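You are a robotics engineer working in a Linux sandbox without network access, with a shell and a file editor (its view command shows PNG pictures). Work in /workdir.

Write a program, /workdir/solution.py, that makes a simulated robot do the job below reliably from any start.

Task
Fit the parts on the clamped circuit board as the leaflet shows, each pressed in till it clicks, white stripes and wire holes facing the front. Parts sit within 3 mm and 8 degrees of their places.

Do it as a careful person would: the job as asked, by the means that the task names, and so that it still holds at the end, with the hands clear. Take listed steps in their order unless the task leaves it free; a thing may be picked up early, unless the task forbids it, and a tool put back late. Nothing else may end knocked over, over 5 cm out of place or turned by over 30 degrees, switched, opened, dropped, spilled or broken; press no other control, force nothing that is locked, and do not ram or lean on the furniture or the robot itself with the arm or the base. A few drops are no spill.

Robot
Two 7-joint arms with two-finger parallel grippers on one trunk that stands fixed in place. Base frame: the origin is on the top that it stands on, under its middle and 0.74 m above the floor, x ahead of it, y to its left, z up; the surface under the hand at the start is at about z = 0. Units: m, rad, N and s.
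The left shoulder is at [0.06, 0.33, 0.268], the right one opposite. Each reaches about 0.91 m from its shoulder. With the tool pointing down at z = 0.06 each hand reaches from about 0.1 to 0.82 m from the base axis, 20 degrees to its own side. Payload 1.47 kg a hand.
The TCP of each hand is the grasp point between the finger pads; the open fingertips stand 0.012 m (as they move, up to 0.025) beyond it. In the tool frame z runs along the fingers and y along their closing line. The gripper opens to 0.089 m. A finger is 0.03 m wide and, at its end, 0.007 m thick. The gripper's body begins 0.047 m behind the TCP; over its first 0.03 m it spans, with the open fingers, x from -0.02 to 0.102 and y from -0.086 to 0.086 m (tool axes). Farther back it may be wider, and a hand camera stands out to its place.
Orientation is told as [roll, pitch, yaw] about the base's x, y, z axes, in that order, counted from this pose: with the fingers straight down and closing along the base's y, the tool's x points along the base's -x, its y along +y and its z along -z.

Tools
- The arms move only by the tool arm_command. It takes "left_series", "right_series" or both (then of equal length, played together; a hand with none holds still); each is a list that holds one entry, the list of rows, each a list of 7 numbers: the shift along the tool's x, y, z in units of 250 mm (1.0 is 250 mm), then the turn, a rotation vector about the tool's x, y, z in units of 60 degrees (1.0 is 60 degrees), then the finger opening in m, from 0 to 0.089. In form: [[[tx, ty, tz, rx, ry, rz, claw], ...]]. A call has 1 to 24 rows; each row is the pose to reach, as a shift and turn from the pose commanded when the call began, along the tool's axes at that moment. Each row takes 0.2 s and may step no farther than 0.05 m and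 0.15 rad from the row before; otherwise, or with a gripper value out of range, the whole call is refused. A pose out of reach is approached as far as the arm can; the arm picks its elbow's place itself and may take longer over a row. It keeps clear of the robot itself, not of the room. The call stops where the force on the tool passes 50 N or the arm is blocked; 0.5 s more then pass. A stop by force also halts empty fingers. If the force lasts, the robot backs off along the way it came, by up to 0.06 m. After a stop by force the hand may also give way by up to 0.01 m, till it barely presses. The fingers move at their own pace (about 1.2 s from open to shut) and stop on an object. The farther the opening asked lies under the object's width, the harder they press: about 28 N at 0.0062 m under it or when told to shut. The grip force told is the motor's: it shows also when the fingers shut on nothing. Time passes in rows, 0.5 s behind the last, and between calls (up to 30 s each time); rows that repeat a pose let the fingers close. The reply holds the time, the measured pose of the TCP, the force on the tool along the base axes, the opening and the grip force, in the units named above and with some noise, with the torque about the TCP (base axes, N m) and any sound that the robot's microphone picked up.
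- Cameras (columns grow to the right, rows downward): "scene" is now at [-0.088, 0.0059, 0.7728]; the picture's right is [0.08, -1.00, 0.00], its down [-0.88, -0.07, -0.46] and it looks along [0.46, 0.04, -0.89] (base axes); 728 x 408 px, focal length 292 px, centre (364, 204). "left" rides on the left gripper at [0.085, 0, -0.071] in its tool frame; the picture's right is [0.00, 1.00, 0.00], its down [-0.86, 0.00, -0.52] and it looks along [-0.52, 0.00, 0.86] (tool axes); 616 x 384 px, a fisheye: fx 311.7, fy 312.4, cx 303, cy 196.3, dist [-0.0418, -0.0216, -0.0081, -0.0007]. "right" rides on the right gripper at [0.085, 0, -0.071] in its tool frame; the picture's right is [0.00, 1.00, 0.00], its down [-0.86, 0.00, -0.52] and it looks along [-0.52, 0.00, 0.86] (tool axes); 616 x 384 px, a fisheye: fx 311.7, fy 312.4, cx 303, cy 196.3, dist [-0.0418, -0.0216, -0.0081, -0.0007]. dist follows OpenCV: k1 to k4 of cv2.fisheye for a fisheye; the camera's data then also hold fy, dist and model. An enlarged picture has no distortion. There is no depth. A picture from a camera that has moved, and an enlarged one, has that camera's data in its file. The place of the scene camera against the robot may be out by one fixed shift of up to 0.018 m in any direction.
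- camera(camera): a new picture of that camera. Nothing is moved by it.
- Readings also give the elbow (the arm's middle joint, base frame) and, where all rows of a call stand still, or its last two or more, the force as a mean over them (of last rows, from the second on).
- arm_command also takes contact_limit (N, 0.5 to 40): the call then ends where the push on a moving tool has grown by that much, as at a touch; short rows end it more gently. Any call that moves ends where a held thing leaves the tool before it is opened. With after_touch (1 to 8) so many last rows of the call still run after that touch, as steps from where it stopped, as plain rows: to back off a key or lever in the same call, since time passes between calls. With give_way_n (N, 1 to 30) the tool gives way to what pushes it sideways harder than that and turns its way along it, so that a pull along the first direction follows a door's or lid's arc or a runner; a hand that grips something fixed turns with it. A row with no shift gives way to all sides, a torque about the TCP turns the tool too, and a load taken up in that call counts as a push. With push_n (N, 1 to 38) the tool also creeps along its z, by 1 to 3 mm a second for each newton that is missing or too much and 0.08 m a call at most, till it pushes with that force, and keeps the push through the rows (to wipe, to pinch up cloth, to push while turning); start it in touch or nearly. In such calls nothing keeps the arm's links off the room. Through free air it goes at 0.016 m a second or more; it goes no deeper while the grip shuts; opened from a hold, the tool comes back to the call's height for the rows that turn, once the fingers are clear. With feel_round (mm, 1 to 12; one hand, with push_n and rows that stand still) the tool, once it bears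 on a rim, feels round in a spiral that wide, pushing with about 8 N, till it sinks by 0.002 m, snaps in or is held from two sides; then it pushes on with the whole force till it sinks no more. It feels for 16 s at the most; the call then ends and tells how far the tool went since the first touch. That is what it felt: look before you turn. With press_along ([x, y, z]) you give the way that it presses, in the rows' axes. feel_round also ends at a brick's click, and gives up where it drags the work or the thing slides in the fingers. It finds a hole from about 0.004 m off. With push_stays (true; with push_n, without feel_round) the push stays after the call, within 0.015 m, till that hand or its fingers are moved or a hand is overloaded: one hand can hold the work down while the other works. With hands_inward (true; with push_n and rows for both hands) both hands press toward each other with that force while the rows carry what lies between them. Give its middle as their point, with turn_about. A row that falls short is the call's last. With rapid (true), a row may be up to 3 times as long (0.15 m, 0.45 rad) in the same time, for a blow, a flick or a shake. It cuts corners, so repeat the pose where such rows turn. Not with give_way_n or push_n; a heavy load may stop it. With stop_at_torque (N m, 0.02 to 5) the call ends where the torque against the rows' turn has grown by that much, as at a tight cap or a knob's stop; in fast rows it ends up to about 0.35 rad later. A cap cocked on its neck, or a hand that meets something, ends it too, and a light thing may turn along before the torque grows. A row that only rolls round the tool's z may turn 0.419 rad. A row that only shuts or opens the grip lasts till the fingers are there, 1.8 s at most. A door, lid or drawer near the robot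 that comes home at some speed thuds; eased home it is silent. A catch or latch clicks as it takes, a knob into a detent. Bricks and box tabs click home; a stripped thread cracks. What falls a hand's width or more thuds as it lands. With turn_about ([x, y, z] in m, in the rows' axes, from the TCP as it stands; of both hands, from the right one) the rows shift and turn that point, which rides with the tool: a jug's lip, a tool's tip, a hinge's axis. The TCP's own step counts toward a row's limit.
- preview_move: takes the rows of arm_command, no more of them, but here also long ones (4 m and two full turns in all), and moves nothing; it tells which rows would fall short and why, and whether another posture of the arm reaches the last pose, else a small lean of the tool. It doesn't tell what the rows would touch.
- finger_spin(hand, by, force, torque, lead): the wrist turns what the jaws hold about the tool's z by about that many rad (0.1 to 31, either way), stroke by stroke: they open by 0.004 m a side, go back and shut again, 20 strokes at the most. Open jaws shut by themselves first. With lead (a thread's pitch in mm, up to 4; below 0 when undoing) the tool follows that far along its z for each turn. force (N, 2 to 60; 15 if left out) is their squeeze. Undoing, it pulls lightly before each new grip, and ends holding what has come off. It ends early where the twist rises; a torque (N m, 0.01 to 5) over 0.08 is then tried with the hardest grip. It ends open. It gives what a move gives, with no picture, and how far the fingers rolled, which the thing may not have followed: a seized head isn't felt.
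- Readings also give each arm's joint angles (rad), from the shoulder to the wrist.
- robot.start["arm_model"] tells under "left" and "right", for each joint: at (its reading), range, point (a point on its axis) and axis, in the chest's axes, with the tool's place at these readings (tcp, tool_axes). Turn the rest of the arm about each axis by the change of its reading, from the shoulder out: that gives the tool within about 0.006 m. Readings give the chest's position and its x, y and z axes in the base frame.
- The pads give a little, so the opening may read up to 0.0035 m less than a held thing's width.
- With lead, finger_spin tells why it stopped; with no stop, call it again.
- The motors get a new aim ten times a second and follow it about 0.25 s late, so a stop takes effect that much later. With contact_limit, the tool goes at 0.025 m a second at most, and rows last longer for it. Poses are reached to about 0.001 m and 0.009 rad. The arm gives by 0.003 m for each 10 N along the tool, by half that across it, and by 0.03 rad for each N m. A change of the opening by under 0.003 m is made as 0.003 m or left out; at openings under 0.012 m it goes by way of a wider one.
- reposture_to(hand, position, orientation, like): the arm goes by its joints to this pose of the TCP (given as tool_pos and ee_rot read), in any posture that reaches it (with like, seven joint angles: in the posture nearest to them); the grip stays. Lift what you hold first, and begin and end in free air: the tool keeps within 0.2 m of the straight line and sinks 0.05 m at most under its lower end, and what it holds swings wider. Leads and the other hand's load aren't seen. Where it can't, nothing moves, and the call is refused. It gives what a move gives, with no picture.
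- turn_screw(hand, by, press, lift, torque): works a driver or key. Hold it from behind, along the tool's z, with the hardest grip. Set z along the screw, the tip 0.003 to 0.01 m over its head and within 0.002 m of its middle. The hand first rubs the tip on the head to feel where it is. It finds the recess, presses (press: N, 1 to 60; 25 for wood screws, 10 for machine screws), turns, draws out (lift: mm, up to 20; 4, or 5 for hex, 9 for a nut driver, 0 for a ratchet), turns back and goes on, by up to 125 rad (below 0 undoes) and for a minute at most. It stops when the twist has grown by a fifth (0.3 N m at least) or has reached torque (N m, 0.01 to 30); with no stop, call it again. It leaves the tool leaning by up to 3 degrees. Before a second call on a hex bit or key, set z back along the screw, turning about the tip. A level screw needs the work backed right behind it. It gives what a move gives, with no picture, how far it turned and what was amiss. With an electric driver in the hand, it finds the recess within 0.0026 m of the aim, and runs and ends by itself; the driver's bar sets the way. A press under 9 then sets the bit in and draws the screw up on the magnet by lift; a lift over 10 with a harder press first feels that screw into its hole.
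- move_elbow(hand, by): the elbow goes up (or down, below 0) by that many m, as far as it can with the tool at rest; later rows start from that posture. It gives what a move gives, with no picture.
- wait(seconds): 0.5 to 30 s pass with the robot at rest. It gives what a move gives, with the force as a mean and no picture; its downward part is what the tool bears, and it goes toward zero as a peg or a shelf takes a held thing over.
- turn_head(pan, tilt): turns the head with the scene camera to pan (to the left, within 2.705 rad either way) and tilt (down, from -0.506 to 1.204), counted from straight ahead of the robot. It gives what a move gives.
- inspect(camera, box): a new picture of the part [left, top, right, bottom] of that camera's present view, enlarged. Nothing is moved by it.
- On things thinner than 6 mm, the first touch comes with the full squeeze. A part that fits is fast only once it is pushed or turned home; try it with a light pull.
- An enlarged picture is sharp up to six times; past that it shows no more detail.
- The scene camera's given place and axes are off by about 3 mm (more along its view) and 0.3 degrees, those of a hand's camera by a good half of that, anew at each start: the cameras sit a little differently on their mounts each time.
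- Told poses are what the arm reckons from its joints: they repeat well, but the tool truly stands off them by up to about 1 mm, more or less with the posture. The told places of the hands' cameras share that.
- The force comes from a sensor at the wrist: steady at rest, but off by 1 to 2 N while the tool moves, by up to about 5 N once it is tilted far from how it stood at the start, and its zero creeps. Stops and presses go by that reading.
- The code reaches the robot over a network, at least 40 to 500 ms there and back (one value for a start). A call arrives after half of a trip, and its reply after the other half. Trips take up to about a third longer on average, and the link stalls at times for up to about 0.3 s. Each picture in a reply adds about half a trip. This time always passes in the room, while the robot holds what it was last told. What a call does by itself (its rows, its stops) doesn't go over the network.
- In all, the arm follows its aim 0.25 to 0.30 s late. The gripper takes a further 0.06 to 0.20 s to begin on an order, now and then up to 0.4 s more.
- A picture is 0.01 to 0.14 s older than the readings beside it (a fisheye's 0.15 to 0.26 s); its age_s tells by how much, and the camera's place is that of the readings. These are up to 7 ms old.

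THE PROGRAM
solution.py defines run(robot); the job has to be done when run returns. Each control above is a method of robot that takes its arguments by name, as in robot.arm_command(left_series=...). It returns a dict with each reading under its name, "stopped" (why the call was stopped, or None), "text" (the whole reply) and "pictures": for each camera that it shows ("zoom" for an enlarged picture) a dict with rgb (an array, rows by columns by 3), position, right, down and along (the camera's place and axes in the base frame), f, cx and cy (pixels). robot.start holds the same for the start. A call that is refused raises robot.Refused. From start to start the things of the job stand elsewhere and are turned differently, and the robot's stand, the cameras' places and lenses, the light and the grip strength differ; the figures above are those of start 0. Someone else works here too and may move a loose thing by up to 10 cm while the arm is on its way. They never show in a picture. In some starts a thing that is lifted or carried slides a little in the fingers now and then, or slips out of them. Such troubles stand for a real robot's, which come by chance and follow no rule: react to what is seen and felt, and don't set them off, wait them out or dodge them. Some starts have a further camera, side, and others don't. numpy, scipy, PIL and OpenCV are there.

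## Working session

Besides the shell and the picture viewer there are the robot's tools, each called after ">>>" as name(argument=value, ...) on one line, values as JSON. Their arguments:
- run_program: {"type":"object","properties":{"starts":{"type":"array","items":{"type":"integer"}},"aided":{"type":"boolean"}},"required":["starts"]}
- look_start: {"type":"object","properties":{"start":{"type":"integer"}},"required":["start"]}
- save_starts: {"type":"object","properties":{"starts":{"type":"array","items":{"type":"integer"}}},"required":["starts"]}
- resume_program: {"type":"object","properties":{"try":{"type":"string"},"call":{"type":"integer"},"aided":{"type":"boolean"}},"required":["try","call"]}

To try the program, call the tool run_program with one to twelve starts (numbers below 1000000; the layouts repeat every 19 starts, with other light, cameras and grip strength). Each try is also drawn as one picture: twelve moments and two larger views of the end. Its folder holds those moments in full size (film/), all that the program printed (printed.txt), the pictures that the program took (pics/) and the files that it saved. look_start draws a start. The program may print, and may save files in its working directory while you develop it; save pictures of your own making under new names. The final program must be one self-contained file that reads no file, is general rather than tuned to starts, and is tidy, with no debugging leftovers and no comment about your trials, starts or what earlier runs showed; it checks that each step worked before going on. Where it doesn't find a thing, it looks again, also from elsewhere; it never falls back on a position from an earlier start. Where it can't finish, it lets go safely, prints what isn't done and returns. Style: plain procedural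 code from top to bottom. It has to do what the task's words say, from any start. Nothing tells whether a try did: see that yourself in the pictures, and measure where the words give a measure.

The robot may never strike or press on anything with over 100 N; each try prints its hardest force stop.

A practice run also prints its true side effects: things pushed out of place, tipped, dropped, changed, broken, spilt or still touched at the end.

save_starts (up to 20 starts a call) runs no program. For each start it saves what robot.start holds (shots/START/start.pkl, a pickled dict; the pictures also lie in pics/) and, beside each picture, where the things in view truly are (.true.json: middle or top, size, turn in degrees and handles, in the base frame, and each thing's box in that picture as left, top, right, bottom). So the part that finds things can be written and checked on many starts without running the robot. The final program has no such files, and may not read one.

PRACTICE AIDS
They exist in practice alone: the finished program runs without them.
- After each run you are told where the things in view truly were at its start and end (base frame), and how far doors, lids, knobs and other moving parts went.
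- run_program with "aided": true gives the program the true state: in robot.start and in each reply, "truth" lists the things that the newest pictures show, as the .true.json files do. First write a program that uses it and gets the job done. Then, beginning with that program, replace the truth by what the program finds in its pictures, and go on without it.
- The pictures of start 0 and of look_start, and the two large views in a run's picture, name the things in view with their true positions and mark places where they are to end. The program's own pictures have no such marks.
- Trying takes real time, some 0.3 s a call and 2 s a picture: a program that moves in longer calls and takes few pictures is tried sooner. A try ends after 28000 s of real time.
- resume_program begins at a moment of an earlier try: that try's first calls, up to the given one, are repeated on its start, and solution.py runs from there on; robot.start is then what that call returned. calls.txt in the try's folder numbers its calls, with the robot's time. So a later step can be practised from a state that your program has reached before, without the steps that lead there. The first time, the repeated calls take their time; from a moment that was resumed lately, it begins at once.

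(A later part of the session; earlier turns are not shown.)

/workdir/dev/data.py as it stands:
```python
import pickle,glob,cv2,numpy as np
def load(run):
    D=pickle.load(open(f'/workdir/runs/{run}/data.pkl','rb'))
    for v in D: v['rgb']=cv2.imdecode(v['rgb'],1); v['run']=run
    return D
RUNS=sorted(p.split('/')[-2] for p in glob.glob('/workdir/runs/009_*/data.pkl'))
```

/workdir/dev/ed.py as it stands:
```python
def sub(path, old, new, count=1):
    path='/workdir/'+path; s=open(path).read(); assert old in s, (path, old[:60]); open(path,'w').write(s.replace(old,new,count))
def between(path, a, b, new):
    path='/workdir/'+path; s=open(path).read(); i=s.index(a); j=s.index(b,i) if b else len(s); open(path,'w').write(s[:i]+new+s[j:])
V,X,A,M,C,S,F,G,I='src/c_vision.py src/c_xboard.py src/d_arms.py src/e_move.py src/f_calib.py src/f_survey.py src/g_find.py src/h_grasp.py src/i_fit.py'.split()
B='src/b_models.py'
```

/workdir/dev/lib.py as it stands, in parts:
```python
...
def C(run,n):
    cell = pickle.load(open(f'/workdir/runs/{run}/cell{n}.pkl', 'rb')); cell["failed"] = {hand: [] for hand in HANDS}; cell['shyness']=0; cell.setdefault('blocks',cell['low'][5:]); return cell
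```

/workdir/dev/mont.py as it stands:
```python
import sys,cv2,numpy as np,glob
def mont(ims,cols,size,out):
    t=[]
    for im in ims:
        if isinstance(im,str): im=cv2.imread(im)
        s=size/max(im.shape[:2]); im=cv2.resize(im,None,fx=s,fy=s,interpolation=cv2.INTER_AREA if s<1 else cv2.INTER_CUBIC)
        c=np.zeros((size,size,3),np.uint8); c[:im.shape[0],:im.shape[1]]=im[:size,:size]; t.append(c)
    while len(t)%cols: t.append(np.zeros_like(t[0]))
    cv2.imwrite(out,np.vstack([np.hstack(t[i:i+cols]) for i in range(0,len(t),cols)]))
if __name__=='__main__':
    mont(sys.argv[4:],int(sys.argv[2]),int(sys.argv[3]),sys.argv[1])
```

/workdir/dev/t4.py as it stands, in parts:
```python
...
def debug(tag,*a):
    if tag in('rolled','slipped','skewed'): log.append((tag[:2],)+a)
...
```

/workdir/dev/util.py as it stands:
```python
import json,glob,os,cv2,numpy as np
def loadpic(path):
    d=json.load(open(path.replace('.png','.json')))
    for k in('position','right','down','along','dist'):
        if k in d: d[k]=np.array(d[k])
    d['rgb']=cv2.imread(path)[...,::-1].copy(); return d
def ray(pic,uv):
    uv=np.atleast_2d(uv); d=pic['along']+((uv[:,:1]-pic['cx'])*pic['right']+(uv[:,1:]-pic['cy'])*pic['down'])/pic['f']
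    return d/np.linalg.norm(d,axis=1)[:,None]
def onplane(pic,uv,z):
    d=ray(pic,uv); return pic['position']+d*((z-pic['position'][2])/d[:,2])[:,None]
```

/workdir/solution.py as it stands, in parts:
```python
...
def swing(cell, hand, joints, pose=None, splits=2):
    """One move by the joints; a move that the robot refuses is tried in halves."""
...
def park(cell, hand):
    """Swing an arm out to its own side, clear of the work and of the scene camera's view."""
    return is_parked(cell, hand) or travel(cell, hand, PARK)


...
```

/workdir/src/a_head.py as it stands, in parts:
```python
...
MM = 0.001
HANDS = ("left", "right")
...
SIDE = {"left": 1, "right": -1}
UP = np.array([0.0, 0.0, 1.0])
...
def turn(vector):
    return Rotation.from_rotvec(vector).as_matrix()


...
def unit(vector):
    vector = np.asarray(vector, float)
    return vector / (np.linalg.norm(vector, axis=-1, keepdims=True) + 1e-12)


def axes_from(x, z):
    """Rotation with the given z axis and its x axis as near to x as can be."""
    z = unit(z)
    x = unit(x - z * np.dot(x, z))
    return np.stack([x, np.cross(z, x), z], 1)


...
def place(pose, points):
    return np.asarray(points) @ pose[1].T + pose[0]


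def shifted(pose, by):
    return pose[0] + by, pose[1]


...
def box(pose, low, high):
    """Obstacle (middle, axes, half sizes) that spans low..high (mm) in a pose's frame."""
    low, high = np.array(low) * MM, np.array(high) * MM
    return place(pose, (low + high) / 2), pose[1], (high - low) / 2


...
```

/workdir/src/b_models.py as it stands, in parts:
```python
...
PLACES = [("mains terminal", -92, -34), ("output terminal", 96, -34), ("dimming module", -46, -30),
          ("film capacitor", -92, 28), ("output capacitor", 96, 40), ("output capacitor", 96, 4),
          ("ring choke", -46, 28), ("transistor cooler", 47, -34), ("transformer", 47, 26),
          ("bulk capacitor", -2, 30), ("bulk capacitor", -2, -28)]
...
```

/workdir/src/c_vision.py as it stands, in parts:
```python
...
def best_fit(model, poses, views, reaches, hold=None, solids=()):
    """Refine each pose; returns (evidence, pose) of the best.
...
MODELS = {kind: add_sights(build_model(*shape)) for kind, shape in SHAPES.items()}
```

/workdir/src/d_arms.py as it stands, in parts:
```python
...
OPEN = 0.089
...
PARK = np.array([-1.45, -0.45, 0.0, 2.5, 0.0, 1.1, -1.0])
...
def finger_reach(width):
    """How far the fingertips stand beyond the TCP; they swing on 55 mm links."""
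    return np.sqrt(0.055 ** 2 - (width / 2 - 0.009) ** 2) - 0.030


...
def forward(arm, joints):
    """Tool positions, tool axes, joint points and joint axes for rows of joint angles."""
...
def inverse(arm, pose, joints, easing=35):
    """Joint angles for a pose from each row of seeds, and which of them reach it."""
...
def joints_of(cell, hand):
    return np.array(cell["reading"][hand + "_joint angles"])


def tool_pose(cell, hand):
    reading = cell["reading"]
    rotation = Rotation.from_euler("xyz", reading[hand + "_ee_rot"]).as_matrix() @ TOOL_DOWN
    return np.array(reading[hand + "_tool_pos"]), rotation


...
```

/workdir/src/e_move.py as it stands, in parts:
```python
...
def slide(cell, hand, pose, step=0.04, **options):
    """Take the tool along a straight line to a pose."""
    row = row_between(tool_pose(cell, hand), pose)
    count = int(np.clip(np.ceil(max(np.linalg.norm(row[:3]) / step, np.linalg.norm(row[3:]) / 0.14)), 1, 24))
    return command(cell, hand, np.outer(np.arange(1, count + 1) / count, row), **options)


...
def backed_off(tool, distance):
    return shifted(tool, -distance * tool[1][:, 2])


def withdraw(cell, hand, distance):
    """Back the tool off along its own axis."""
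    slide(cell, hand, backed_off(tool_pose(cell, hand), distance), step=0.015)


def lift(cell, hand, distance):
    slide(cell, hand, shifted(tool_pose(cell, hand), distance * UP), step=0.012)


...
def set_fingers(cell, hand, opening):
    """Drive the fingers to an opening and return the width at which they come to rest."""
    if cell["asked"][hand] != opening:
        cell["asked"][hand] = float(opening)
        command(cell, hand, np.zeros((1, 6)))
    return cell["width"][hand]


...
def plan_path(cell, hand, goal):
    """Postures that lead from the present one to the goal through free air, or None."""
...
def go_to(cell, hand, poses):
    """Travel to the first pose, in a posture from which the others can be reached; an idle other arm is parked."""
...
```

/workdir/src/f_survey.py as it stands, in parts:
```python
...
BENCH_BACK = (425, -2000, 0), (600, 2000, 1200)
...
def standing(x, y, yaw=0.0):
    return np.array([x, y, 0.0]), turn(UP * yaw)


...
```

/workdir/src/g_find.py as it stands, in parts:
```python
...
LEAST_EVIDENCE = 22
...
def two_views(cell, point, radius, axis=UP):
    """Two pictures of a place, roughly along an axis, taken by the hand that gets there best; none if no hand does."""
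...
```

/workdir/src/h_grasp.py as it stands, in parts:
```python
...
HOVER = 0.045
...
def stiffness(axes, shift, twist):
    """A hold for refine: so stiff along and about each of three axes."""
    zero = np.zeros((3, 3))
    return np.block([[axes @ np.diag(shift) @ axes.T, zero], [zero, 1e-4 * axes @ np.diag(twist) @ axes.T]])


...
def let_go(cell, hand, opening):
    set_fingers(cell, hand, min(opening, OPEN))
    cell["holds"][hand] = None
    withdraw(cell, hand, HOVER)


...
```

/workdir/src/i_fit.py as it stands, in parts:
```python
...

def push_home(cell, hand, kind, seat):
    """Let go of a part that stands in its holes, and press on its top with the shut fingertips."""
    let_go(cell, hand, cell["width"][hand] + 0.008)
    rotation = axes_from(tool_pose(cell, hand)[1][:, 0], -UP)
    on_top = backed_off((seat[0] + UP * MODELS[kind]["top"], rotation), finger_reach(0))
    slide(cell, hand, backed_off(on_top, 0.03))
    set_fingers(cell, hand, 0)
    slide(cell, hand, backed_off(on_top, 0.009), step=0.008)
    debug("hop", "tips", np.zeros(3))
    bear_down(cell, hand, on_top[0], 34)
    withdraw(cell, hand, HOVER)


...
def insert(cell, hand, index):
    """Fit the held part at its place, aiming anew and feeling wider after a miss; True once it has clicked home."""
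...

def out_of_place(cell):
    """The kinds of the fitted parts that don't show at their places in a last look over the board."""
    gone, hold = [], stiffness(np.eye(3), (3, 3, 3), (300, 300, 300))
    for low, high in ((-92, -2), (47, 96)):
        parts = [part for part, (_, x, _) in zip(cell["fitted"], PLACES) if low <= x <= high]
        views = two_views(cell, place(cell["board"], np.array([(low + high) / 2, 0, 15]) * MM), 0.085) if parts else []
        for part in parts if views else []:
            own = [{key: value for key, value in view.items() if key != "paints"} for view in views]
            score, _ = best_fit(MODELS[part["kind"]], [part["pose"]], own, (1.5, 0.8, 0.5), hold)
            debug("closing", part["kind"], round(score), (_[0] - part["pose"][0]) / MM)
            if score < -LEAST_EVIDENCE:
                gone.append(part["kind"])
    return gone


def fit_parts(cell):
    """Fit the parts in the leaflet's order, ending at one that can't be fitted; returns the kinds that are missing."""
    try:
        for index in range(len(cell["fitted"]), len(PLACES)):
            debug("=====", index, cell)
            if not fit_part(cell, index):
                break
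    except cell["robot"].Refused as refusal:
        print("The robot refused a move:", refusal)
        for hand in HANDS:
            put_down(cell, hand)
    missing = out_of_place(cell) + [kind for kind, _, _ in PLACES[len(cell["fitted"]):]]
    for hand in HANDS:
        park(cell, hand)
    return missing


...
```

```bash
cd /workdir/dev; export OMP_NUM_THREADS=1 OPENBLAS_NUM_THREADS=1; cat > /tmp/t.py <<'EOF'
import sys; sys.path.insert(0,'/workdir/dev')
from lib import *
cell=C('057_start144',6)
print(cell['reading'].get('text'))
q=joints_of(cell,'left'); print(q, cell['arm']['left']['range']); t=tool_pose(cell,'left'); print(t)
for d in (backed_off(t,0.01),backed_off(t,0.045),shifted(t,0.045*UP)):
    print(inverse(cell['arm']['left'],d,q,easing=0))
import re,glob
# all short withdrawals
for f in sorted(glob.glob('/workdir/runs/05[0-7]*/trace.txt')):
    last={}
    for line in open(f):
        m=re.search(r'arm_command ([lr])(\d+)x\[([^\]]*)\]',line)
        ps={h:np.array(eval(p)) for h,p in re.findall(r'\| ([lr]) p(\[[^\]]*\])',line)}
        if m and m[1] in last and m[1] in ps and 'contact_limit' not in line and 'push_n' not in line:
            row=np.array(eval(m[3])); want=np.linalg.norm(row[:3]); got=np.linalg.norm(ps[m[1]]-last[m[1]])
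            if want>11.5 and got<want-8: print(f[14:26],line[:230].strip(),'want',round(want),'got',round(got))
        last.update(ps)
EOF
python /tmp/t.py
```

```text
time_s: 1124.8
left_tool_pos: [0.3848, -0.252, 0.0637]
left_ee_rot: [-0.005, -0.234, 1.771]
left_contact_force: [0.3, 0.6, 0.4]
left_moment: [-0.09, 0.06, -0.01]
left_width: 0.0235
left_grasp_force: 0.0
left_joint angles: [1.098, 1.316, -0.052, 0.393, -0.021, 1.656, -0.29]
left_elbow: [0.1978, 0.067, 0.2908]
left hand out of reach, approached as far as the arm can: row 1 (row 1: the arm is stretched; short by 0.013 m and 0.0 rad)
right_tool_pos: [0.1008, -0.661, 0.2181]
right_ee_rot: [-0.007, -0.005, 2.69]
right_contact_force: [-0.1, -0.4, -0.7]
right_moment: [0.08, -0.01, -0.01]
right_width: 0.0296
right_grasp_force: 0.1
right_joint angles: [-1.396, -0.45, -0.047, 2.499, -0.024, 1.1, -0.976]
right_elbow: [0.0439, -0.2521, 0.5552]
left joints allow a turn about the tool's z of: [2.793, -3.316]
chest position: [0.0, -0.0, 0.268]
chest axes: [[1.0, 0.0, 0.0], [0.0, 1.0, 0.0], [0.0, 0.0, 1.0]]
head pan, tilt: [-0.002, 1.1]
[ 1.098  1.316 -0.052  0.393 -0.021  1.656 -0.29 ] [[-3.054 -2.025 -3.054 -0.052 -3.054 -1.658 -3.054]
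 [ 3.054  2.059  3.054  3.159  3.054  3.107  3.054]]
(array([ 0.385, -0.252,  0.064]), array([[ 0.193, -0.98 , -0.041],
       [-0.953, -0.198,  0.228],
       [-0.232, -0.005, -0.973]]))
(array([[ 1.101,  1.301, -0.058,  0.394, -0.015,  1.664, -0.292]]), array([False]))
(array([[ 1.096,  1.403, -0.062,  0.113, -0.009,  1.838, -0.295]]), array([False]))
(array([[ 1.098,  1.294, -0.06 ,  0.307, -0.014,  1.758, -0.298]]), array([False]))
053_start10/ 707 w850 t1154.2 arm_command r2x[-9.0, 5.2, -12.7, 0.0, 0.0, 0.0, 0.0] | r p[343.7, -51.7, 56.9] F[-5.5, -3.2, 8.6] w16.0 g28.1 want 16 got 1
053_start10/ 739 w882 t1192.4 arm_command r2x[-12.7, 5.9, -10.2, 0.0, 0.0, 0.0, 0.0] | r p[322.3, -46.4, 56.5] F[-0.3, -0.4, 3.4] w16.0 g27.9 want 17 got 1
053_start10/ 767 w913 t1230.8 arm_command r2x[-13.4, 5.9, -9.6, 0.0, 0.0, 0.0, 0.0] | r p[321.9, -46.3, 56.3] F[-0.8, -0.3, 3.3] w16.0 g28.0 want 18 got 2
053_start10/ 778 w934 t1258.9 arm_command r2x[-13.2, 6.6, -9.3, 0.0, 0.0, 0.0, 0.0] | r p[317.6, -48.9, 53.6] F[0.9, -3.4, 11.7] w16.0 g27.9 want 17 got 1
053_start13/ 869 w1040 t1424.0 arm_command r2x[-5.6, -1.7, -10.1, 0.0, 0.0, 0.0, 0.0] | r p[358.3, 92.7, 59.4] F[1.8, 3.7, -0.7] w12.8 g27.5 want 12 got 0
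053_start14/ 167 w196 t260.7 arm_command l2x[-6.7, -5.2, -11.5, 0.0, 0.0, 0.0, 0.0] | l p[339.3, -57.7, 54.9] F[1.0, 0.6, 0.1] w26.0 g27.6 want 14 got 0
053_start14/ 246 w287 t382.1 arm_command l2x[-0.2, -3.6, -11.4, 0.0, 0.0, 0.0, 0.0] | l p[346.0, -245.7, 53.5] F[0.8, -1.2, 0.9] w18.0 g27.9 want 12 got 0
053_start14/ 588 w696 t923.4 arm_command l2x[-4.6, 3.7, -11.1, 0.0, 0.0, 0.0, 0.0] | l p[420.2, -242.4, 54.9] F[-1.5, -1.2, 8.4] w16.0 g28.2 want 13 got 1
053_start15/ 948 w1091 t1378.8 arm_command r2x[-3.8, -3.5, -12.4, 0.0, 0.0, 0.0, 0.0] | r p[407.8, 95.1, 57.7] F[0.1, -0.1, 0.2] w13.1 g27.7 want 13 got 0
053_start15/ 1159 w1323 t1676.8 arm_command r2x[-4.6, 3.6, -11.0, 0.0, 0.0, 0.0, 0.0] | r p[406.2, 2.9, 55.3] F[-0.5, -0.1, -2.0] w38.1 g28.1 want 12 got 0
053_start16/ 775 w1016 t1346.4 arm_command l2x[4.8, 3.2, -10.7, 0.0, 0.0, 0.0, 0.0] | l p[370.3, -95.5, 60.4] F[-0.2, -1.9, -0.8] w15.7 g27.6 want 12 got 1
053_start8/t 168 w216 t308.8 arm_command r2x[-3.4, 4.0, -11.1, 0.0, 0.0, 0.0, 0.0] | r p[345.4, 42.1, 57.8] F[-0.1, 0.3, 0.4] w26.0 g27.4 want 12 got 0
053_start8/t 1018 w1317 t1899.4 arm_command l2x[-2.8, -4.1, -11.3, 0.0, 0.0, 0.0, 0.0] | l p[407.2, -3.7, 56.9] F[2.3, -0.1, -1.9] w24.4 g27.9 want 12 got 0
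053_start8/t 1114 w1448 t2080.6 arm_command r2x[-5.1, 3.4, -10.3, 0.0, 0.0, 0.0, 0.0] | r p[344.5, -97.0, 63.2] F[-0.1, -1.1, 0.5] w33.9 g27.2 want 12 got 0
053_start8/t 1339 w1725 t2489.2 arm_command l2x[-5.9, 5.0, -12.2, 0.0, 0.0, 0.0, 0.0] | l p[410.0, -46.9, 64.7] F[1.4, -2.0, -0.1] w21.6 g28.1 want 14 got 1
053_start9/t 947 w1165 t1575.5 arm_command r2x[-3.6, 3.9, -11.0, 0.0, 0.0, 0.0, 0.0] | r p[406.6, -4.0, 57.1] F[0.5, 0.6, 0.8] w24.4 g27.6 want 12 got 0
053_start9/t 1136 w1391 t1882.7 arm_command l2x[3.6, -3.4, -11.9, 0.0, 0.0, 0.0, 0.0] | l p[406.0, -97.5, 60.7] F[-0.9, 0.2, 0.0] w29.9 g27.9 want 13 got 0
054_start14/ 129 w170 t1300.1 arm_command r2x[-3.2, 7.5, -10.5, 0.0, 0.0, 0.0, 0.0] | r p[380.3, -241.7, 56.7] F[-1.7, 3.1, 10.1] w16.0 g27.7 want 13 got 1
054_start14/ 191 w227 t1372.5 arm_command r3x[0.1, -89.6, 0.6, -0.3, 0.1, 0.1, 89.0] | r p[693.5, -534.5, 100.2] F[-3.8, 1.9, 3.7] w88.7 g0.1 STOP stopped in row 3 (right hand): the force on the tool passed its limit at 54 N (the readings are want 90 got 36
054_start14/ 368 w441 t1643.2 arm_command l2x[2.6, 6.4, -14.3, 0.0, 0.0, 0.0, 0.0] | l p[348.3, -196.5, 60.8] F[2.3, 0.5, 1.3] w34.0 g28.1 want 16 got 0
054_start14/ 415 w490 t1712.5 arm_command l2x[3.9, -2.6, -12.9, 0.0, 0.0, 0.0, 0.0] | l p[406.0, -195.5, 55.3] F[1.7, 1.3, 1.7] w29.9 g27.9 want 14 got 0
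055_start107 113 w146 t199.3 arm_command r2x[-4.1, 5.1, -15.0, 0.0, 0.0, 0.0, 0.0] | r p[345.7, 242.1, 57.3] F[-0.9, 0.2, 1.9] w26.0 g25.5 want 16 got 0
055_start107 347 w496 t632.4 arm_command r2x[-4.3, 5.2, -13.5, 0.0, 0.0, 0.0, 0.0] | r p[405.8, 241.7, 58.5] F[0.2, 0.9, 0.0] w26.0 g26.0 want 15 got 1
055_start107 646 w842 t1121.5 arm_command r2x[4.2, 3.8, -10.8, 0.0, 0.0, 0.0, 0.0] | r p[406.3, 102.4, 57.3] F[-3.6, -2.1, 0.6] w30.0 g25.2 want 12 got 0
055_start107 713 w921 t1227.8 arm_command r2x[5.8, 6.4, -16.5, 0.0, 0.0, 0.0, 0.0] | r p[410.3, 152.6, 67.0] F[1.2, 0.9, -0.1] w21.6 g25.9 want 19 got 1
055_start108 540 w700 t972.9 arm_command l2x[-1.8, 6.8, -9.8, 0.0, 0.0, 0.0, 0.0] | l p[333.0, -46.4, 59.2] F[-0.5, -1.4, 0.0] w15.5 g27.6 want 12 got 1
055_start108 835 w1078 t1502.0 arm_command r5x[38.1, 21.0, -41.3, 0.0, 0.0, 0.0, 0.0] | r p[161.1, -316.5, 39.8] F[1.0, -5.5, -7.4] w34.7 g28.2 want 60 got 0
055_start108 895 w1156 t1609.5 arm_command l2x[-0.4, -3.2, -12.1, 0.0, 0.0, 0.0, 0.0] | l p[359.9, 3.0, 64.1] F[-0.8, -0.8, 0.2] w38.1 g28.3 want 13 got 0
055_start109 542 w694 t897.4 arm_command l2x[-10.9, 4.7, -14.2, 0.0, 0.0, 0.0, 0.0] | l p[383.3, -240.3, 59.4] F[0.9, -2.3, -1.6] w15.5 g27.4 want 19 got 1
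055_start109 709 w896 t1154.8 arm_command l2x[4.0, -3.8, -13.8, 0.0, 0.0, 0.0, 0.0] | l p[406.3, -196.9, 56.6] F[0.1, -0.3, 1.4] w30.0 g27.8 want 15 got 0
055_start111 87 w109 t130.4 arm_command r2x[-4.0, 5.5, -12.8, 0.0, 0.0, 0.0, 0.0] | r p[294.1, 92.0, 57.8] F[0.0, 0.8, 0.0] w25.9 g27.9 want 14 got 0
055_start111 634 w790 t989.2 arm_command l3x[-0.0, 0.0, -45.0, 0.0, 0.0, 0.0, 0.0] | l p[331.4, -190.7, 57.8] F[-0.1, 0.3, -1.0] w0.0 g19.4 want 45 got 31
055_start111 782 w970 t1217.7 arm_command l2x[-7.4, 3.5, -12.1, 0.0, 0.0, 0.0, 0.0] | l p[301.5, 3.5, 66.4] F[0.7, -3.3, -1.8] w21.6 g27.8 want 15 got 1
055_start121 90 w115 t143.7 arm_command r2x[-3.4, 4.2, -10.9, 0.0, 0.0, 0.0, 0.0] | r p[344.8, 42.3, 59.4] F[-0.1, 3.0, -0.7] w25.9 g28.2 want 12 got 0
055_start121 146 w187 t231.6 arm_command l2x[-1.9, -4.0, -11.0, 0.0, 0.0, 0.0, 0.0] | l p[345.2, -146.0, 59.4] F[0.2, -0.7, 0.8] w18.0 g27.6 want 12 got 0
055_start121 866 w1052 t1372.2 arm_command r2x[-4.9, 4.1, -10.3, 0.0, 0.0, 0.0, 0.0] | r p[342.7, -96.7, 61.5] F[2.9, -1.5, -1.5] w34.1 g27.6 want 12 got 0
055_start121 1085 w1352 t1734.8 arm_command r3x[-0.0, 0.0, -45.0, 0.0, 0.0, 0.0, 0.0] | r p[389.0, 128.0, 42.1] F[-0.8, -3.5, -1.4] w0.0 g22.0 want 45 got 37
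055_start125 114 w138 t173.2 arm_command l2x[-3.6, -3.5, -10.7, 0.0, 0.0, 0.0, 0.0] | l p[347.0, -58.0, 57.4] F[0.1, -2.5, -0.8] w26.0 g27.8 want 12 got 0
055_start125 564 w899 t956.1 arm_command l2x[-8.5, 4.0, -12.1, 0.0, 0.0, 0.0, 0.0] | l p[383.2, -241.7, 62.5] F[0.0, -4.8, -1.1] w15.6 g27.2 want 15 got 1
055_start125 711 w1099 t1192.9 arm_command l2x[-2.8, -3.8, -11.3, 0.0, 0.0, 0.0, 0.0] | l p[345.1, -197.1, 64.8] F[-0.9, -2.8, -0.5] w34.0 g27.6 want 12 got 0
055_start125 812 w1204 t1334.4 arm_command l2x[-4.7, 5.1, -11.4, 0.0, 0.0, 0.0, 0.0] | l p[410.2, -147.4, 67.6] F[-2.6, -1.6, 2.4] w22.0 g28.3 want 13 got 1
056_start110 482 w615 t746.9 arm_command r2x[-3.8, 4.1, -12.8, 0.0, 0.0, 0.0, 0.0] | r p[406.0, 97.2, 58.1] F[-0.7, -0.2, -0.6] w24.4 g27.8 want 14 got 0
056_start110 953 w1141 t1407.3 arm_command l2x[-4.5, 5.9, -10.4, 0.0, 0.0, 0.0, 0.0] | l p[352.1, 53.3, 64.1] F[2.1, -1.0, -1.5] w22.0 g27.7 want 13 got 1
056_start112 130 w166 t192.0 arm_command r2x[-3.0, 4.7, -13.4, 0.0, 0.0, 0.0, 0.0] | r p[345.2, 192.1, 57.3] F[2.4, 1.0, -0.5] w26.1 g27.5 want 15 got 0
056_start113 85 w126 t124.4 arm_command r2x[-2.7, 4.1, -11.0, 0.0, 0.0, 0.0, 0.0] | r p[344.2, 42.4, 58.4] F[2.3, 0.1, -0.3] w26.0 g28.0 want 12 got 0
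056_start113 409 w526 t586.9 arm_command l2x[-8.2, 6.0, -14.9, 0.0, 0.0, 0.0, 0.0] | l p[384.1, -142.0, 57.2] F[1.5, -1.3, 0.0] w15.9 g28.1 want 18 got 1
056_start113 636 w808 t919.4 arm_command r2x[-2.9, -3.6, -10.8, 0.0, 0.0, 0.0, 0.0] | r p[405.8, -96.4, 56.0] F[3.0, -0.8, -1.1] w30.0 g27.7 want 12 got 0
056_start113 706 w892 t1019.9 arm_command l2x[-6.4, 5.5, -16.5, 0.0, 0.0, 0.0, 0.0] | l p[409.9, -47.2, 63.6] F[-4.1, 1.9, 9.6] w21.6 g28.6 want 19 got 1
056_start113 744 w930 t1067.4 arm_command l2x[-8.5, 7.0, -19.5, 0.0, 0.0, 0.0, 0.0] | l p[399.7, -45.6, 54.7] F[0.4, -1.4, 7.5] w21.6 g28.0 want 22 got 0
056_start113 779 w965 t1110.8 arm_command l2x[-9.5, 6.8, -19.8, 0.0, 0.0, 0.0, 0.0] | l p[400.8, -44.7, 50.2] F[1.0, -1.0, 8.6] w21.6 g27.7 want 23 got 1
056_start114 84 w114 t142.0 arm_command r2x[-3.4, 4.2, -12.7, 0.0, 0.0, 0.0, 0.0] | r p[343.9, 92.2, 58.3] F[1.4, 2.8, -1.0] w25.8 g28.2 want 14 got 0
056_start115 178 w246 t299.2 arm_command r2x[5.4, 2.6, -15.3, 0.0, 0.0, 0.0, 0.0] | r p[345.2, 246.6, 57.2] F[-0.7, -0.1, 1.5] w14.1 g28.1 want 16 got 0
056_start115 706 w929 t1195.5 arm_command r2x[-4.9, 9.3, -25.9, 0.0, 0.0, 0.0, 0.0] | r p[407.0, 203.9, 59.1] F[-0.4, -1.0, 9.2] w24.4 g28.4 want 28 got 1
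056_start115 732 w957 t1228.7 arm_command r2x[-2.4, 3.7, -13.1, 0.0, 0.0, 0.0, 0.0] | r p[407.6, 196.7, 53.3] F[-2.3, 0.1, 3.8] w24.4 g27.8 want 14 got 0
056_start115 1275 w1749 t2277.8 arm_command r2x[9.3, 3.6, -12.5, 0.0, 0.0, 0.0, 0.0] | r p[409.8, 148.1, 64.3] F[-2.7, 4.4, 8.9] w22.0 g27.9 want 16 got 1
056_start115 1309 w1790 t2334.5 arm_command r2x[8.5, 5.7, -13.4, 0.0, 0.0, 0.0, 0.0] | r p[408.9, 145.6, 55.9] F[0.7, 4.5, 6.9] w22.0 g27.5 want 17 got 1
056_start115 1328 w1806 t2359.4 arm_command r2x[7.8, 1.6, -14.3, 0.0, 0.0, 0.0, 0.0] | r p[409.2, 158.4, 84.2] F[-1.3, -0.4, 2.7] w0.0 g22.2 want 16 got 0
056_start116 177 w244 t281.8 arm_command l2x[2.5, 5.1, -13.0, 0.0, 0.0, 0.0, 0.0] | l p[348.7, -245.2, 56.5] F[0.0, -0.7, 0.6] w18.0 g27.7 want 14 got 0
056_start116 432 w576 t708.7 arm_command l2x[-3.0, 4.1, -11.4, 0.0, 0.0, 0.0, 0.0] | l p[420.4, -244.1, 60.0] F[1.4, -3.7, 0.7] w15.5 g27.9 want 12 got 1
056_start116 545 w710 t895.0 arm_command l2x[-1.8, -3.1, -11.4, 0.0, 0.0, 0.0, 0.0] | l p[407.9, -103.1, 57.6] F[2.3, -3.6, -2.2] w24.5 g27.9 want 12 got 0
056_start117 138 w183 t210.8 arm_command l2x[-4.3, -5.0, -11.0, 0.0, 0.0, 0.0, 0.0] | l p[241.4, -146.2, 56.9] F[-0.8, -0.7, 0.4] w18.1 g27.6 want 13 got 0
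056_start117 362 w457 t546.5 arm_command l2x[-5.2, 4.2, -9.8, 0.0, 0.0, 0.0, 0.0] | l p[320.3, -143.6, 60.7] F[0.4, -0.8, 1.0] w15.7 g28.0 want 12 got 1
056_start118 734 w1080 t1291.5 arm_command r2x[-3.6, -3.4, -11.7, 0.0, 0.0, 0.0, 0.0] | r p[406.0, 104.2, 55.6] F[0.2, 3.2, -0.6] w29.9 g28.1 want 13 got 0
056_start118 883 w1257 t1549.3 arm_command r2x[9.3, 4.0, -21.9, 0.0, 0.0, 0.0, 0.0] | r p[357.0, 146.7, 62.8] F[-0.2, 0.7, 7.1] w21.5 g28.4 want 24 got 1
056_start118 916 w1300 t1607.7 arm_command r2x[6.8, 3.5, -13.9, 0.0, 0.0, 0.0, 0.0] | r p[351.9, 153.2, 53.8] F[4.4, -0.7, 7.9] w21.5 g27.3 want 16 got 1
056_start119 293 w470 t572.5 arm_command r2x[-2.0, 4.7, -13.0, 0.0, 0.0, 0.0, 0.0] | r p[244.5, 192.0, 58.3] F[0.7, 3.2, -0.5] w26.0 g27.7 want 14 got 0
056_start120 504 w617 t745.0 arm_command r2x[-2.9, 4.3, -11.0, 0.0, 0.0, 0.0, 0.0] | r p[357.8, 46.1, 56.7] F[1.3, -0.6, 0.1] w24.5 g27.6 want 12 got 0
056_start122 107 w153 t182.0 arm_command r2x[-2.4, 4.0, -10.6, 0.0, 0.0, 0.0, 0.0] | r p[346.7, 41.9, 57.5] F[0.7, 1.1, 0.3] w26.0 g27.9 want 12 got 0
056_start122 700 w979 t1216.3 arm_command l2x[-4.1, 2.1, -11.1, 0.0, 0.0, 0.0, 0.0] | l p[405.7, -96.8, 55.9] F[3.2, -0.2, 0.0] w30.0 g27.6 want 12 got 0
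056_start123 84 w133 t135.4 arm_command r2x[-2.9, 4.8, -11.5, 0.0, 0.0, 0.0, 0.0] | r p[346.0, 42.0, 58.6] F[-0.2, -0.3, 0.8] w26.0 g28.1 want 13 got 0
056_start123 167 w254 t265.9 arm_command l2x[-3.1, -4.3, -11.8, 0.0, 0.0, 0.0, 0.0] | l p[346.8, -145.8, 61.2] F[0.3, -2.0, -1.2] w18.0 g28.1 want 13 got 1
056_start123 438 w612 t718.6 arm_command l2x[-8.0, 3.1, -16.5, 0.0, 0.0, 0.0, 0.0] | l p[384.6, -143.1, 58.5] F[3.0, -4.1, 7.0] w15.6 g27.5 want 19 got 0
056_start123 462 w632 t745.8 arm_command l2x[-11.6, 1.3, -25.8, 0.0, 0.0, 0.0, 0.0] | l p[383.8, -150.6, 78.1] F[-0.1, 0.3, 2.7] w0.0 g22.1 want 28 got 1
057_start124 469 w588 t836.2 arm_command l2x[-0.7, -7.5, -9.6, 0.0, 0.0, 0.0, 0.0] | l p[333.6, -45.9, 59.9] F[0.0, -0.7, 0.2] w15.7 g27.9 want 12 got 1
057_start124 525 w657 t933.0 arm_command r2x[-4.6, 4.0, -10.4, 0.0, 0.0, 0.0, 0.0] | r p[356.8, 96.3, 58.7] F[0.1, 2.7, -0.1] w24.3 g27.8 want 12 got 0
057_start129 164 w208 t290.8 arm_command l2x[-5.6, -5.7, -10.4, 0.0, 0.0, 0.0, 0.0] | l p[340.0, -46.0, 58.9] F[0.7, 1.9, -1.9] w18.0 g27.9 want 13 got 1
057_start129 452 w536 t761.0 arm_command l2x[-3.8, 5.4, -9.9, 0.0, 0.0, 0.0, 0.0] | l p[383.8, -44.8, 61.7] F[0.2, -2.1, -0.4] w15.5 g27.5 want 12 got 1
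057_start129 508 w599 t853.3 arm_command r2x[-2.7, 3.5, -11.2, 0.0, 0.0, 0.0, 0.0] | r p[407.1, 96.0, 57.6] F[0.7, -0.8, 0.5] w24.5 g27.8 want 12 got 0
057_start129 607 w714 t1015.4 arm_command r2x[-3.6, -3.9, -12.0, 0.0, 0.0, 0.0, 0.0] | r p[405.9, 2.6, 56.2] F[1.1, 0.0, -2.4] w30.1 g28.1 want 13 got 0
057_start130 763 w861 t1179.0 arm_command l2x[-6.7, 3.5, -11.7, 0.0, 0.0, 0.0, 0.0] | l p[360.0, 2.6, 65.1] F[3.7, -1.1, -0.7] w21.6 g27.6 want 14 got 1
057_start134 347 w402 t521.6 arm_command r2x[-3.6, 3.9, -10.9, 0.0, 0.0, 0.0, 0.0] | r p[408.2, 241.8, 60.1] F[0.1, 1.6, -0.2] w25.9 g28.2 want 12 got 1
057_start134 548 w618 t823.1 arm_command r2x[-2.8, 3.5, -10.7, 0.0, 0.0, 0.0, 0.0] | r p[408.7, 195.8, 57.9] F[-0.7, 2.2, 1.5] w24.5 g28.4 want 12 got 0
057_start134 646 w723 t964.9 arm_command r2x[3.8, -4.7, -12.6, 0.0, 0.0, 0.0, 0.0] | r p[406.5, 103.0, 56.7] F[-2.7, -1.3, 0.9] w37.9 g26.8 want 14 got 0
057_start136 388 w461 t663.5 arm_command l2x[-5.7, -5.5, -11.0, 0.0, 0.0, 0.0, 0.0] | l p[307.4, 42.1, 58.4] F[2.0, -0.3, 0.2] w25.8 g27.8 want 14 got 1
057_start136 474 w560 t803.4 arm_command l2x[-6.5, 5.0, -9.6, 0.0, 0.0, 0.0, 0.0] | l p[321.0, -142.0, 61.3] F[1.0, -1.6, 0.1] w15.6 g28.2 want 13 got 1
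057_start136 665 w797 t1132.8 arm_command l2x[-3.2, -5.5, -10.9, 0.0, 0.0, 0.0, 0.0] | l p[243.2, -97.2, 63.3] F[3.6, -1.0, -1.2] w34.6 g28.1 want 13 got 0
057_start136 903 w1068 t1526.9 arm_command l2x[-19.3, 12.8, -27.7, 0.0, 0.0, 0.0, 0.0] | l p[313.8, -47.5, 77.1] F[0.4, 0.0, -0.7] w21.7 g27.7 want 36 got 16
057_start136 961 w1135 t1621.5 arm_command l2x[-8.2, 6.4, -13.8, 0.0, 0.0, 0.0, 0.0] | l p[310.9, -39.9, 55.1] F[-0.1, -2.8, 7.7] w21.7 g27.9 want 17 got 1
057_start136 982 w1152 t1649.5 arm_command l2x[-8.8, 3.0, -14.3, 0.0, 0.0, 0.0, 0.0] | l p[307.0, -49.5, 80.5] F[0.6, -0.5, -0.1] w0.0 g22.4 want 17 got 1
057_start138 114 w127 t166.1 arm_command r2x[-3.5, 4.3, -10.1, 0.0, 0.0, 0.0, 0.0] | r p[242.3, 191.9, 56.9] F[0.9, 2.4, 2.2] w25.9 g27.2 want 12 got 0
057_start138 116 w128 t168.9 arm_command r3x[0.0, 0.0, -45.0, 0.0, 0.0, 0.0, 33.9] | r p[235.0, 191.0, 89.7] F[-0.3, 0.1, -0.1] w33.9 g0.0 want 45 got 34
057_start138 678 w752 t1039.1 arm_command l2x[-0.4, 7.0, -9.6, 0.0, 0.0, 0.0, 0.0] | l p[284.0, 4.2, 59.1] F[0.6, -0.6, -0.1] w16.0 g27.7 want 12 got 1
057_start140 84 w106 t136.6 arm_command r2x[-3.1, 3.3, -10.9, 0.0, 0.0, 0.0, 0.0] | r p[345.8, 42.6, 57.7] F[1.0, 2.4, -0.4] w26.0 g25.2 want 12 got 0
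057_start140 141 w173 t225.8 arm_command l2x[-3.5, -3.8, -11.0, 0.0, 0.0, 0.0, 0.0] | l p[345.1, -146.3, 57.1] F[-1.0, -0.4, 0.8] w18.1 g24.4 want 12 got 0
057_start140 564 w644 t885.4 arm_command r2x[-4.0, 3.3, -10.6, 0.0, 0.0, 0.0, 0.0] | r p[345.7, -96.6, 62.9] F[2.7, 0.6, -0.3] w34.0 g24.8 want 12 got 0
057_start140 705 w847 t1132.3 arm_command r3x[0.0, -0.0, -45.0, 0.0, 0.0, 0.0, 0.0] | r p[391.2, 131.1, 43.2] F[0.0, 1.7, 0.1] w0.0 g20.0 want 45 got 37
057_start140 744 w900 t1196.2 arm_command l2x[-0.9, 10.4, -20.5, 0.0, 0.0, 0.0, 0.0] | l p[345.5, -56.7, 56.1] F[-1.8, 3.2, 3.5] w21.6 g24.8 want 23 got 0
057_start140 769 w921 t1223.4 arm_command l2x[-0.5, 7.6, -12.1, 0.0, 0.0, 0.0, 0.0] | l p[347.3, -51.1, 50.4] F[-0.9, 1.9, 4.3] w21.6 g24.9 want 14 got 1
057_start144 604 w868 t1124.8 arm_command l3x[-0.0, 0.0, -45.0, 0.0, 0.0, 0.0, 23.6] | l p[384.8, -252.0, 63.7] F[0.3, 0.6, 0.4] w23.5 g0.0 want 45 got 3
```

```bash
cd /workdir; grep -n "EVIDENCE =" src/*.py; grep -h " closing " runs/05[5-7]*/log.txt | sed -E 's/^[0-9]+ closing ([a-z ]+) (-?[0-9]+) .*/\2 \1/' | sort -n | head -14 | tr '\n' ';'; cat > /tmp/e2.py <<'EOF'
import sys
sys.path.insert(0,'dev')
from ed import *
sub('src/e_move.py','''def withdraw(cell, hand, distance):
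    """Back the tool off along its own axis."""
    slide(cell, hand, backed_off(tool_pose(cell, hand), distance), step=0.015)


def lift(cell, hand, distance):
    slide(cell, hand, shifted(tool_pose(cell, hand), distance * UP), step=0.012)
''','''def retreat(cell, hand, pose, step):
    """Take the tool away to a pose; where the stretched arm falls short of it, the tool leans toward the shoulder."""
    slide(cell, hand, pose, step=step)
    if np.linalg.norm(tool_pose(cell, hand)[0] - pose[0]) > 0.004 and joints_of(cell, hand)[3] < 0.45:
        homeward = unit((cell["arm"][hand]["points"][0] - pose[0]) * (1, 1, 0))
        debug("stretched", hand, (tool_pose(cell, hand)[0] - pose[0]) / MM)
        slide(cell, hand, (pose[0], turn(0.12 * np.cross(UP, homeward)) @ pose[1]), step=step)


def withdraw(cell, hand, distance):
    """Back the tool off along its own axis."""
    retreat(cell, hand, backed_off(tool_pose(cell, hand), distance), 0.015)


def lift(cell, hand, distance):
    retreat(cell, hand, shifted(tool_pose(cell, hand), distance * UP), 0.012)
''')
sub('src/i_fit.py','''def push_home(cell, hand, kind, seat):
    """Let go of a part that stands in its holes, and press on its top with the shut fingertips."""
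    let_go(cell, hand, cell["width"][hand] + 0.008)
    rotation = axes_from(tool_pose(cell, hand)[1][:, 0], -UP)
    on_top = backed_off((seat[0] + UP * MODELS[kind]["top"], rotation), finger_reach(0))
''','''def tips_on_top(kind, seat, heading):
    """The upright tool pose, with its x axis toward a direction, that has the shut fingertips on a seated part."""
    return backed_off((seat[0] + UP * MODELS[kind]["top"], axes_from(heading, -UP)), finger_reach(0))


def push_home(cell, hand, kind, seat):
    """Press with the shut fingertips on the top of a part that stands in its holes."""
    on_top = tips_on_top(kind, seat, tool_pose(cell, hand)[1][:, 0])
''')
sub('src/i_fit.py','''            push_home(cell, hand, kind, seat)
            cell["stale"]''','''            let_go(cell, hand, cell["width"][hand] + 0.008)
            push_home(cell, hand, kind, seat)
            cell["stale"]''')
between('src/i_fit.py','def out_of_place(cell):','def fit_parts(cell):','''def out_of_place(cell, least_score):
    """The fitted parts that don't show well enough at their places in a look over the board."""
    amiss, hold = [], stiffness(np.eye(3), (3, 3, 3), (300, 300, 300))
    for low, high in ((-92, -2), (47, 96)):
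        parts = [part for part, (_, x, _) in zip(cell["fitted"], PLACES) if low <= x <= high]
        views = two_views(cell, place(cell["board"], np.array([(low + high) / 2, 0, 15]) * MM), 0.085) if parts else []
        for part in parts if views else []:
            own = [{key: value for key, value in view.items() if key != "paints"} for view in views]
            score, _ = best_fit(MODELS[part["kind"]], [part["pose"]], own, (1.5, 0.8, 0.5), hold)
            debug("closing", part["kind"], round(score), (_[0] - part["pose"][0]) / MM)
            if score < least_score:
                amiss.append(part)
    return amiss


def press_again(cell, part):
    """Press once more on a fitted part, with a hand that gets there."""
    nearer_first = sorted(HANDS, key=lambda hand: -SIDE[hand] * part["pose"][0][1])
    for hand, heading in itertools.product(nearer_first, ((-1, 0, 0), (0, 1, 0), (0, -1, 0), (1, 0, 0))):
        on_top = tips_on_top(part["kind"], part["pose"], np.array(heading, float))
        set_fingers(cell, hand, 0)
        if go_to(cell, hand, [backed_off(on_top, HOVER), on_top]):
            cell["clicked"] = False
            push_home(cell, hand, part["kind"], part["pose"])
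            return


def check_board(cell):
    """Look the board over and press again on what seems amiss; returns the kinds that are then still out of place."""
    doubtful = out_of_place(cell, 0)
    for part in doubtful:
        press_again(cell, part)
    return [part["kind"] for part in out_of_place(cell, -LEAST_EVIDENCE)] if doubtful else []


''')
sub('src/i_fit.py','missing = out_of_place(cell) + ','missing = check_board(cell) + ')
EOF
python /tmp/e2.py; sed -n '/^def out_of_place/,$p' src/i_fit.py | grep -n "^def "; sed -n '/^def two_views/,/^def examine/p' src/g_find.py; grep -n "def axes_from" -A6 src/*.py; cat build.sh
```

```text
src/g_find.py:12:LEAST_EVIDENCE = 22
src/g_find.py:13:SURE_EVIDENCE = 42
-22 output capacitor;-14 output capacitor;1 output capacitor;6 bulk capacitor;8 output capacitor;12 output capacitor;13 output terminal;14 output terminal;14 transistor cooler;15 output capacitor;16 output terminal;16 transistor cooler;17 output capacitor;18 output capacitor;1:def out_of_place(cell, least_score):
16:def press_again(cell, part):
28:def check_board(cell):
36:def fit_parts(cell):
53:def run(robot):
def two_views(cell, point, radius, axis=UP):
    """Two pictures of a place, roughly along an axis, taken by the hand that gets there best; none if no hand does."""
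    plans, roomy = [], dict(cell, tall=grown(cell["tall"], 0.012))
    for lean, distance in ((0.35, 0.19), (0.1, 0.22), (0.7, 0.2), (-0.2, 0.25), (1.0, 0.22)):
        for hand, heading in itertools.product(HANDS, np.arange(6) * np.pi / 3):
            pose = aim_pose(point, heading, lean, distance)
            poses = [shifted(pose, side * 0.045 * pose[1][:, 1]) for side in (1, -1)]
            eyes = [place(pose, CAMERA_AT) for pose in poses]
            if all(in_sight(cell, eye, point) and abs(unit(eye - point) @ axis) > 0.4 for eye in eyes):
                found = find_posture(dict(roomy, width={**cell["width"], hand: OPEN}), hand, poses)
                if found:
                    plans.append((found[0] - 1.5 * SIDE[hand] * point[1] - 0.2 * is_parked(cell, OTHER[hand]), hand, poses))
        for _, hand, poses in sorted(plans, key=lambda plan: plan[0])[:3]:
            set_fingers(cell, hand, OPEN)
            if go_to(cell, hand, poses):
                first = look(cell, hand, point, radius)
                slide(cell, hand, poses[1])
                return [first, look(cell, hand, point, radius)]
            if cell["reading"]["stopped"]:
                return []
    return []


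def plausible_kinds(cell, wanted, views, point):
    """The kinds yet to be fitted that what shows near a point could be mistaken for, if it may be the wanted one."""
    seen = [colours(crop(view, point, 1.0, 28)) for view in views]
    areas = np.array([sum(layers[name].sum() for layers in seen) / len(seen) for name in ("orange", "yellow", "blue")])
    if min((1 - layers["mat"]).sum() for layers in seen) < 80:
        return []
    marks = {kind: np.array(LOOKS[kind][1:4]) > 0.3 for kind in cell["to fit"]}
    kinds = [kind for kind, mark in marks.items() if (areas[mark] > 25).all()
             and (not marks[wanted].any() or (mark == marks[wanted]).all())]
    return kinds if wanted in kinds else []


def unrivalled(fits):
    """Those of the fits (evidence, pose, kind) whose place is not taken by a better one."""
    things = [as_thing(kind, pose) for _, pose, kind in fits]
    better = [[thing["box"] for rival, thing in zip(fits, things) if rival[0] > fit[0]] for fit in fits]
    return [fit for fit, thing, boxes in zip(fits, things, better) if box_distance(thing["point"], boxes) > 0.006]


def front_in_doubt(kind, pose, views):
    """Whether a part with a white stripe or with wire holes looks nearly as likely when turned back to front."""
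    model = MODELS[kind]
    has_front = model["round"] or "terminal" in kind
    return has_front and evidence(model, pose, views) < evidence(model, rolled(pose, np.pi), views) + 11


def examine(cell, wanted, points, enough):
src/a_head.py:40:def axes_from(x, z):
src/a_head.py-41-    """Rotation with the given z axis and its x axis as near to x as can be."""
src/a_head.py-42-    z = unit(z)
src/a_head.py-43-    x = unit(x - z * np.dot(x, z))
src/a_head.py-44-    return np.stack([x, np.cross(z, x), z], 1)
src/a_head.py-45-
src/a_head.py-46-
#!/bin/bash
# build.sh final | build.sh WALL_LIMIT [STOP_AT [RESUME.pkl]]
cd /workdir
if [ "$1" = final ]; then cat src/*.py | grep -v '^\s*debug(' > solution.py
else { cat src/*.py dev/dbg.py dev/guard.py; echo "WALL_LIMIT, STOP_AT, RESUME = ${1:-1800}, ${2:-99}, '$3'"; } > solution.py; fi
python -c "import solution" && python -m pyflakes solution.py 2>/dev/null; wc -l solution.py
```

```bash
cd /workdir; grep " closing output capacitor \(-14\|1\|8\) " runs/05[5-7]*/log.txt; grep " closing bulk capacitor 6 " runs/05[5-7]*/log.txt; cd dev; export OMP_NUM_THREADS=1 OPENBLAS_NUM_THREADS=1; cat > /tmp/t.py <<'EOF'
import sys; sys.path.insert(0,'/workdir/dev')
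from lib import *
cell=C('057_start138',2)
print(cell['board'][0], len(cell['tall']))
cell['tall'].insert(1,box(standing(cell['board'][0][0],0),*BENCH_BACK))
cell['reading']=dict(cell['reading']); cell['reading']['left_joint angles']=PARK.tolist(); cell['reading']['right_joint angles']=PARK.tolist()
cell['width']['left']=OPEN
for goal in ([1.205,1.22,0.15,0.552,-0.036,1.541,0.604],[1.181,1.161,-0.003,0.681,0.003,1.312,-1.181]):
    t=time.time(); p=plan_path(cell,'left',np.array(goal)); print(time.time()-t)
    print(None if p is None else np.array(p), None if p is None else forward(cell['arm']['left'],np.array(p))[0])
EOF
python /tmp/t.py
```

```text
runs/056_start110/log.txt:968 closing output capacitor 1 [-0.251 -1.556  0.427]
runs/056_start110/log.txt:968 closing output capacitor 8 [-0.125 -1.542  0.22 ]
runs/056_start122/log.txt:850 closing output capacitor -14 [ 0.096 -0.756  0.193]
runs/056_start115/log.txt:1391 closing bulk capacitor 6 [ 0.38  -0.748 -0.11 ]
[0.28  0.1   0.024] 3
0.26171064376831055
[[-0.957 -0.484  0.287  1.627 -0.067  1.137 -0.94 ]
 [ 0.37   0.351  0.362  0.653 -0.085  1.358 -0.138]
 [ 1.205  1.22   0.15   0.552 -0.036  1.541  0.604]] [[ 0.415  0.58   0.653]
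 [ 0.57  -0.021  0.661]
 [ 0.252 -0.32   0.074]]
0.3928263187408447
[[-1.602 -1.024  0.026  2.184 -0.027  1.462 -1.13 ]
 [-0.286 -0.218  0.025  1.275 -0.025  1.568 -1.221]
 [ 1.029  0.587  0.023  0.365 -0.024  1.674 -1.311]
 [ 1.181  1.161 -0.003  0.681  0.003  1.312 -1.181]] [[ 0.054  0.579  0.496]
 [ 0.48   0.447  0.624]
 [ 0.382 -0.209  0.567]
 [ 0.332 -0.33   0.072]]
```

```bash
cd /workdir; grep -n "1584.9\|1124.8" runs/057_start144/calls.txt | cut -c1-200; head -3 runs/057_start144/calls.txt | cut -c1-200; cat dev/guard.py | tail -30; ./build.sh 4000 99 /workdir/runs/057_start144/cell10.pkl
```

```text
602:602 1124.8 s arm_command
868:868 1584.9 s arm_command
1 1.3 s turn_head
2 2.8 s reposture_to
3 5.0 s reposture_to
    def __getattr__(self, name):
        def call(**k):
            if time.time() - self.t0 > self.limit: raise _Abort('wall time')
            self.n += 1; _CALL[0] = self.n
            try: r = getattr(self.r, name)(**k)
            except self.Refused as e:
                with open('trace.txt', 'a') as f: print(self.n, name, 'REFUSED', e, file=f)
                raise
            hands = [h for h in HANDS if k.get('hand') == h or h + '_series' in k] or HANDS
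            s = f"{self.n} w{time.time() - self.t0:.0f} t{r.get('time_s')} {name} "
            for a, b in k.items():
                if a.endswith('_series'): s += f"{a[0]}{len(b[0])}x{(np.array(b[0][-1]) * ([250] * 3 + [60] * 3 + [1000])).round(1).tolist()} "
                elif a not in ('position', 'orientation', 'like', 'box', 'hand'): s += f'{a}={b} '
            for h in hands:
                if h + '_tool_pos' in r:
                    s += f"| {h[0]} p{(np.array(r[h + '_tool_pos']) * 1000).round(1).tolist()} F{r[h + '_contact_force']} w{r[h + '_width'] * 1000:.1f} g{r[h + '_grasp_force']} "
            if r.get('stopped'): s += 'STOP ' + r['stopped'][:110]
            if r.get('heard'): s += f" HEARD {r['heard']}"
            with open('trace.txt', 'a') as f: print(s, file=f)
            return r
        return call
_CALL = [0]
_run = run
def run(robot):
    try:
        if RESUME and robot.start['time_s'] > 1:
            import pickle
            cell = pickle.load(open(RESUME, 'rb')); cell['robot'] = _Proxy(robot, WALL_LIMIT); cell.setdefault('blocks', cell['low'][5:]); note(cell, robot.start); print(fit_parts(cell))
        else: _run(_Proxy(robot, WALL_LIMIT))
    except _Abort as e: print('ABORTED', e)
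2279 solution.py
```

```bash
cd /workdir; ./build.sh 4000 99 /workdir/runs/057_start144/cell6.pkl; cat >> solution.py <<'EOF'

def fit_parts(cell):
    cell["tall"].insert(1, box(standing(cell["board"][0][0], 0), *BENCH_BACK))
    was = tool_pose(cell, "left")
    withdraw(cell, "left", 0.042)
    print("after withdraw", tool_pose(cell, "left")[0], joints_of(cell, "left"))
    slide(cell, "left", shifted(was, 0.02 * UP), step=0.01)
    slide(cell, "left", shifted(was, -0.001 * UP), step=0.005)
    set_fingers(cell, "left", OPEN)
    swing(cell, "left", joints_of(cell, "left") + np.array([-0.35, -0.2, 0, 0.3, 0, 0, 0]))
    left = check_board(cell)
    for hand in HANDS:
        park(cell, hand)
    return left
EOF
```

```text
2279 solution.py
```

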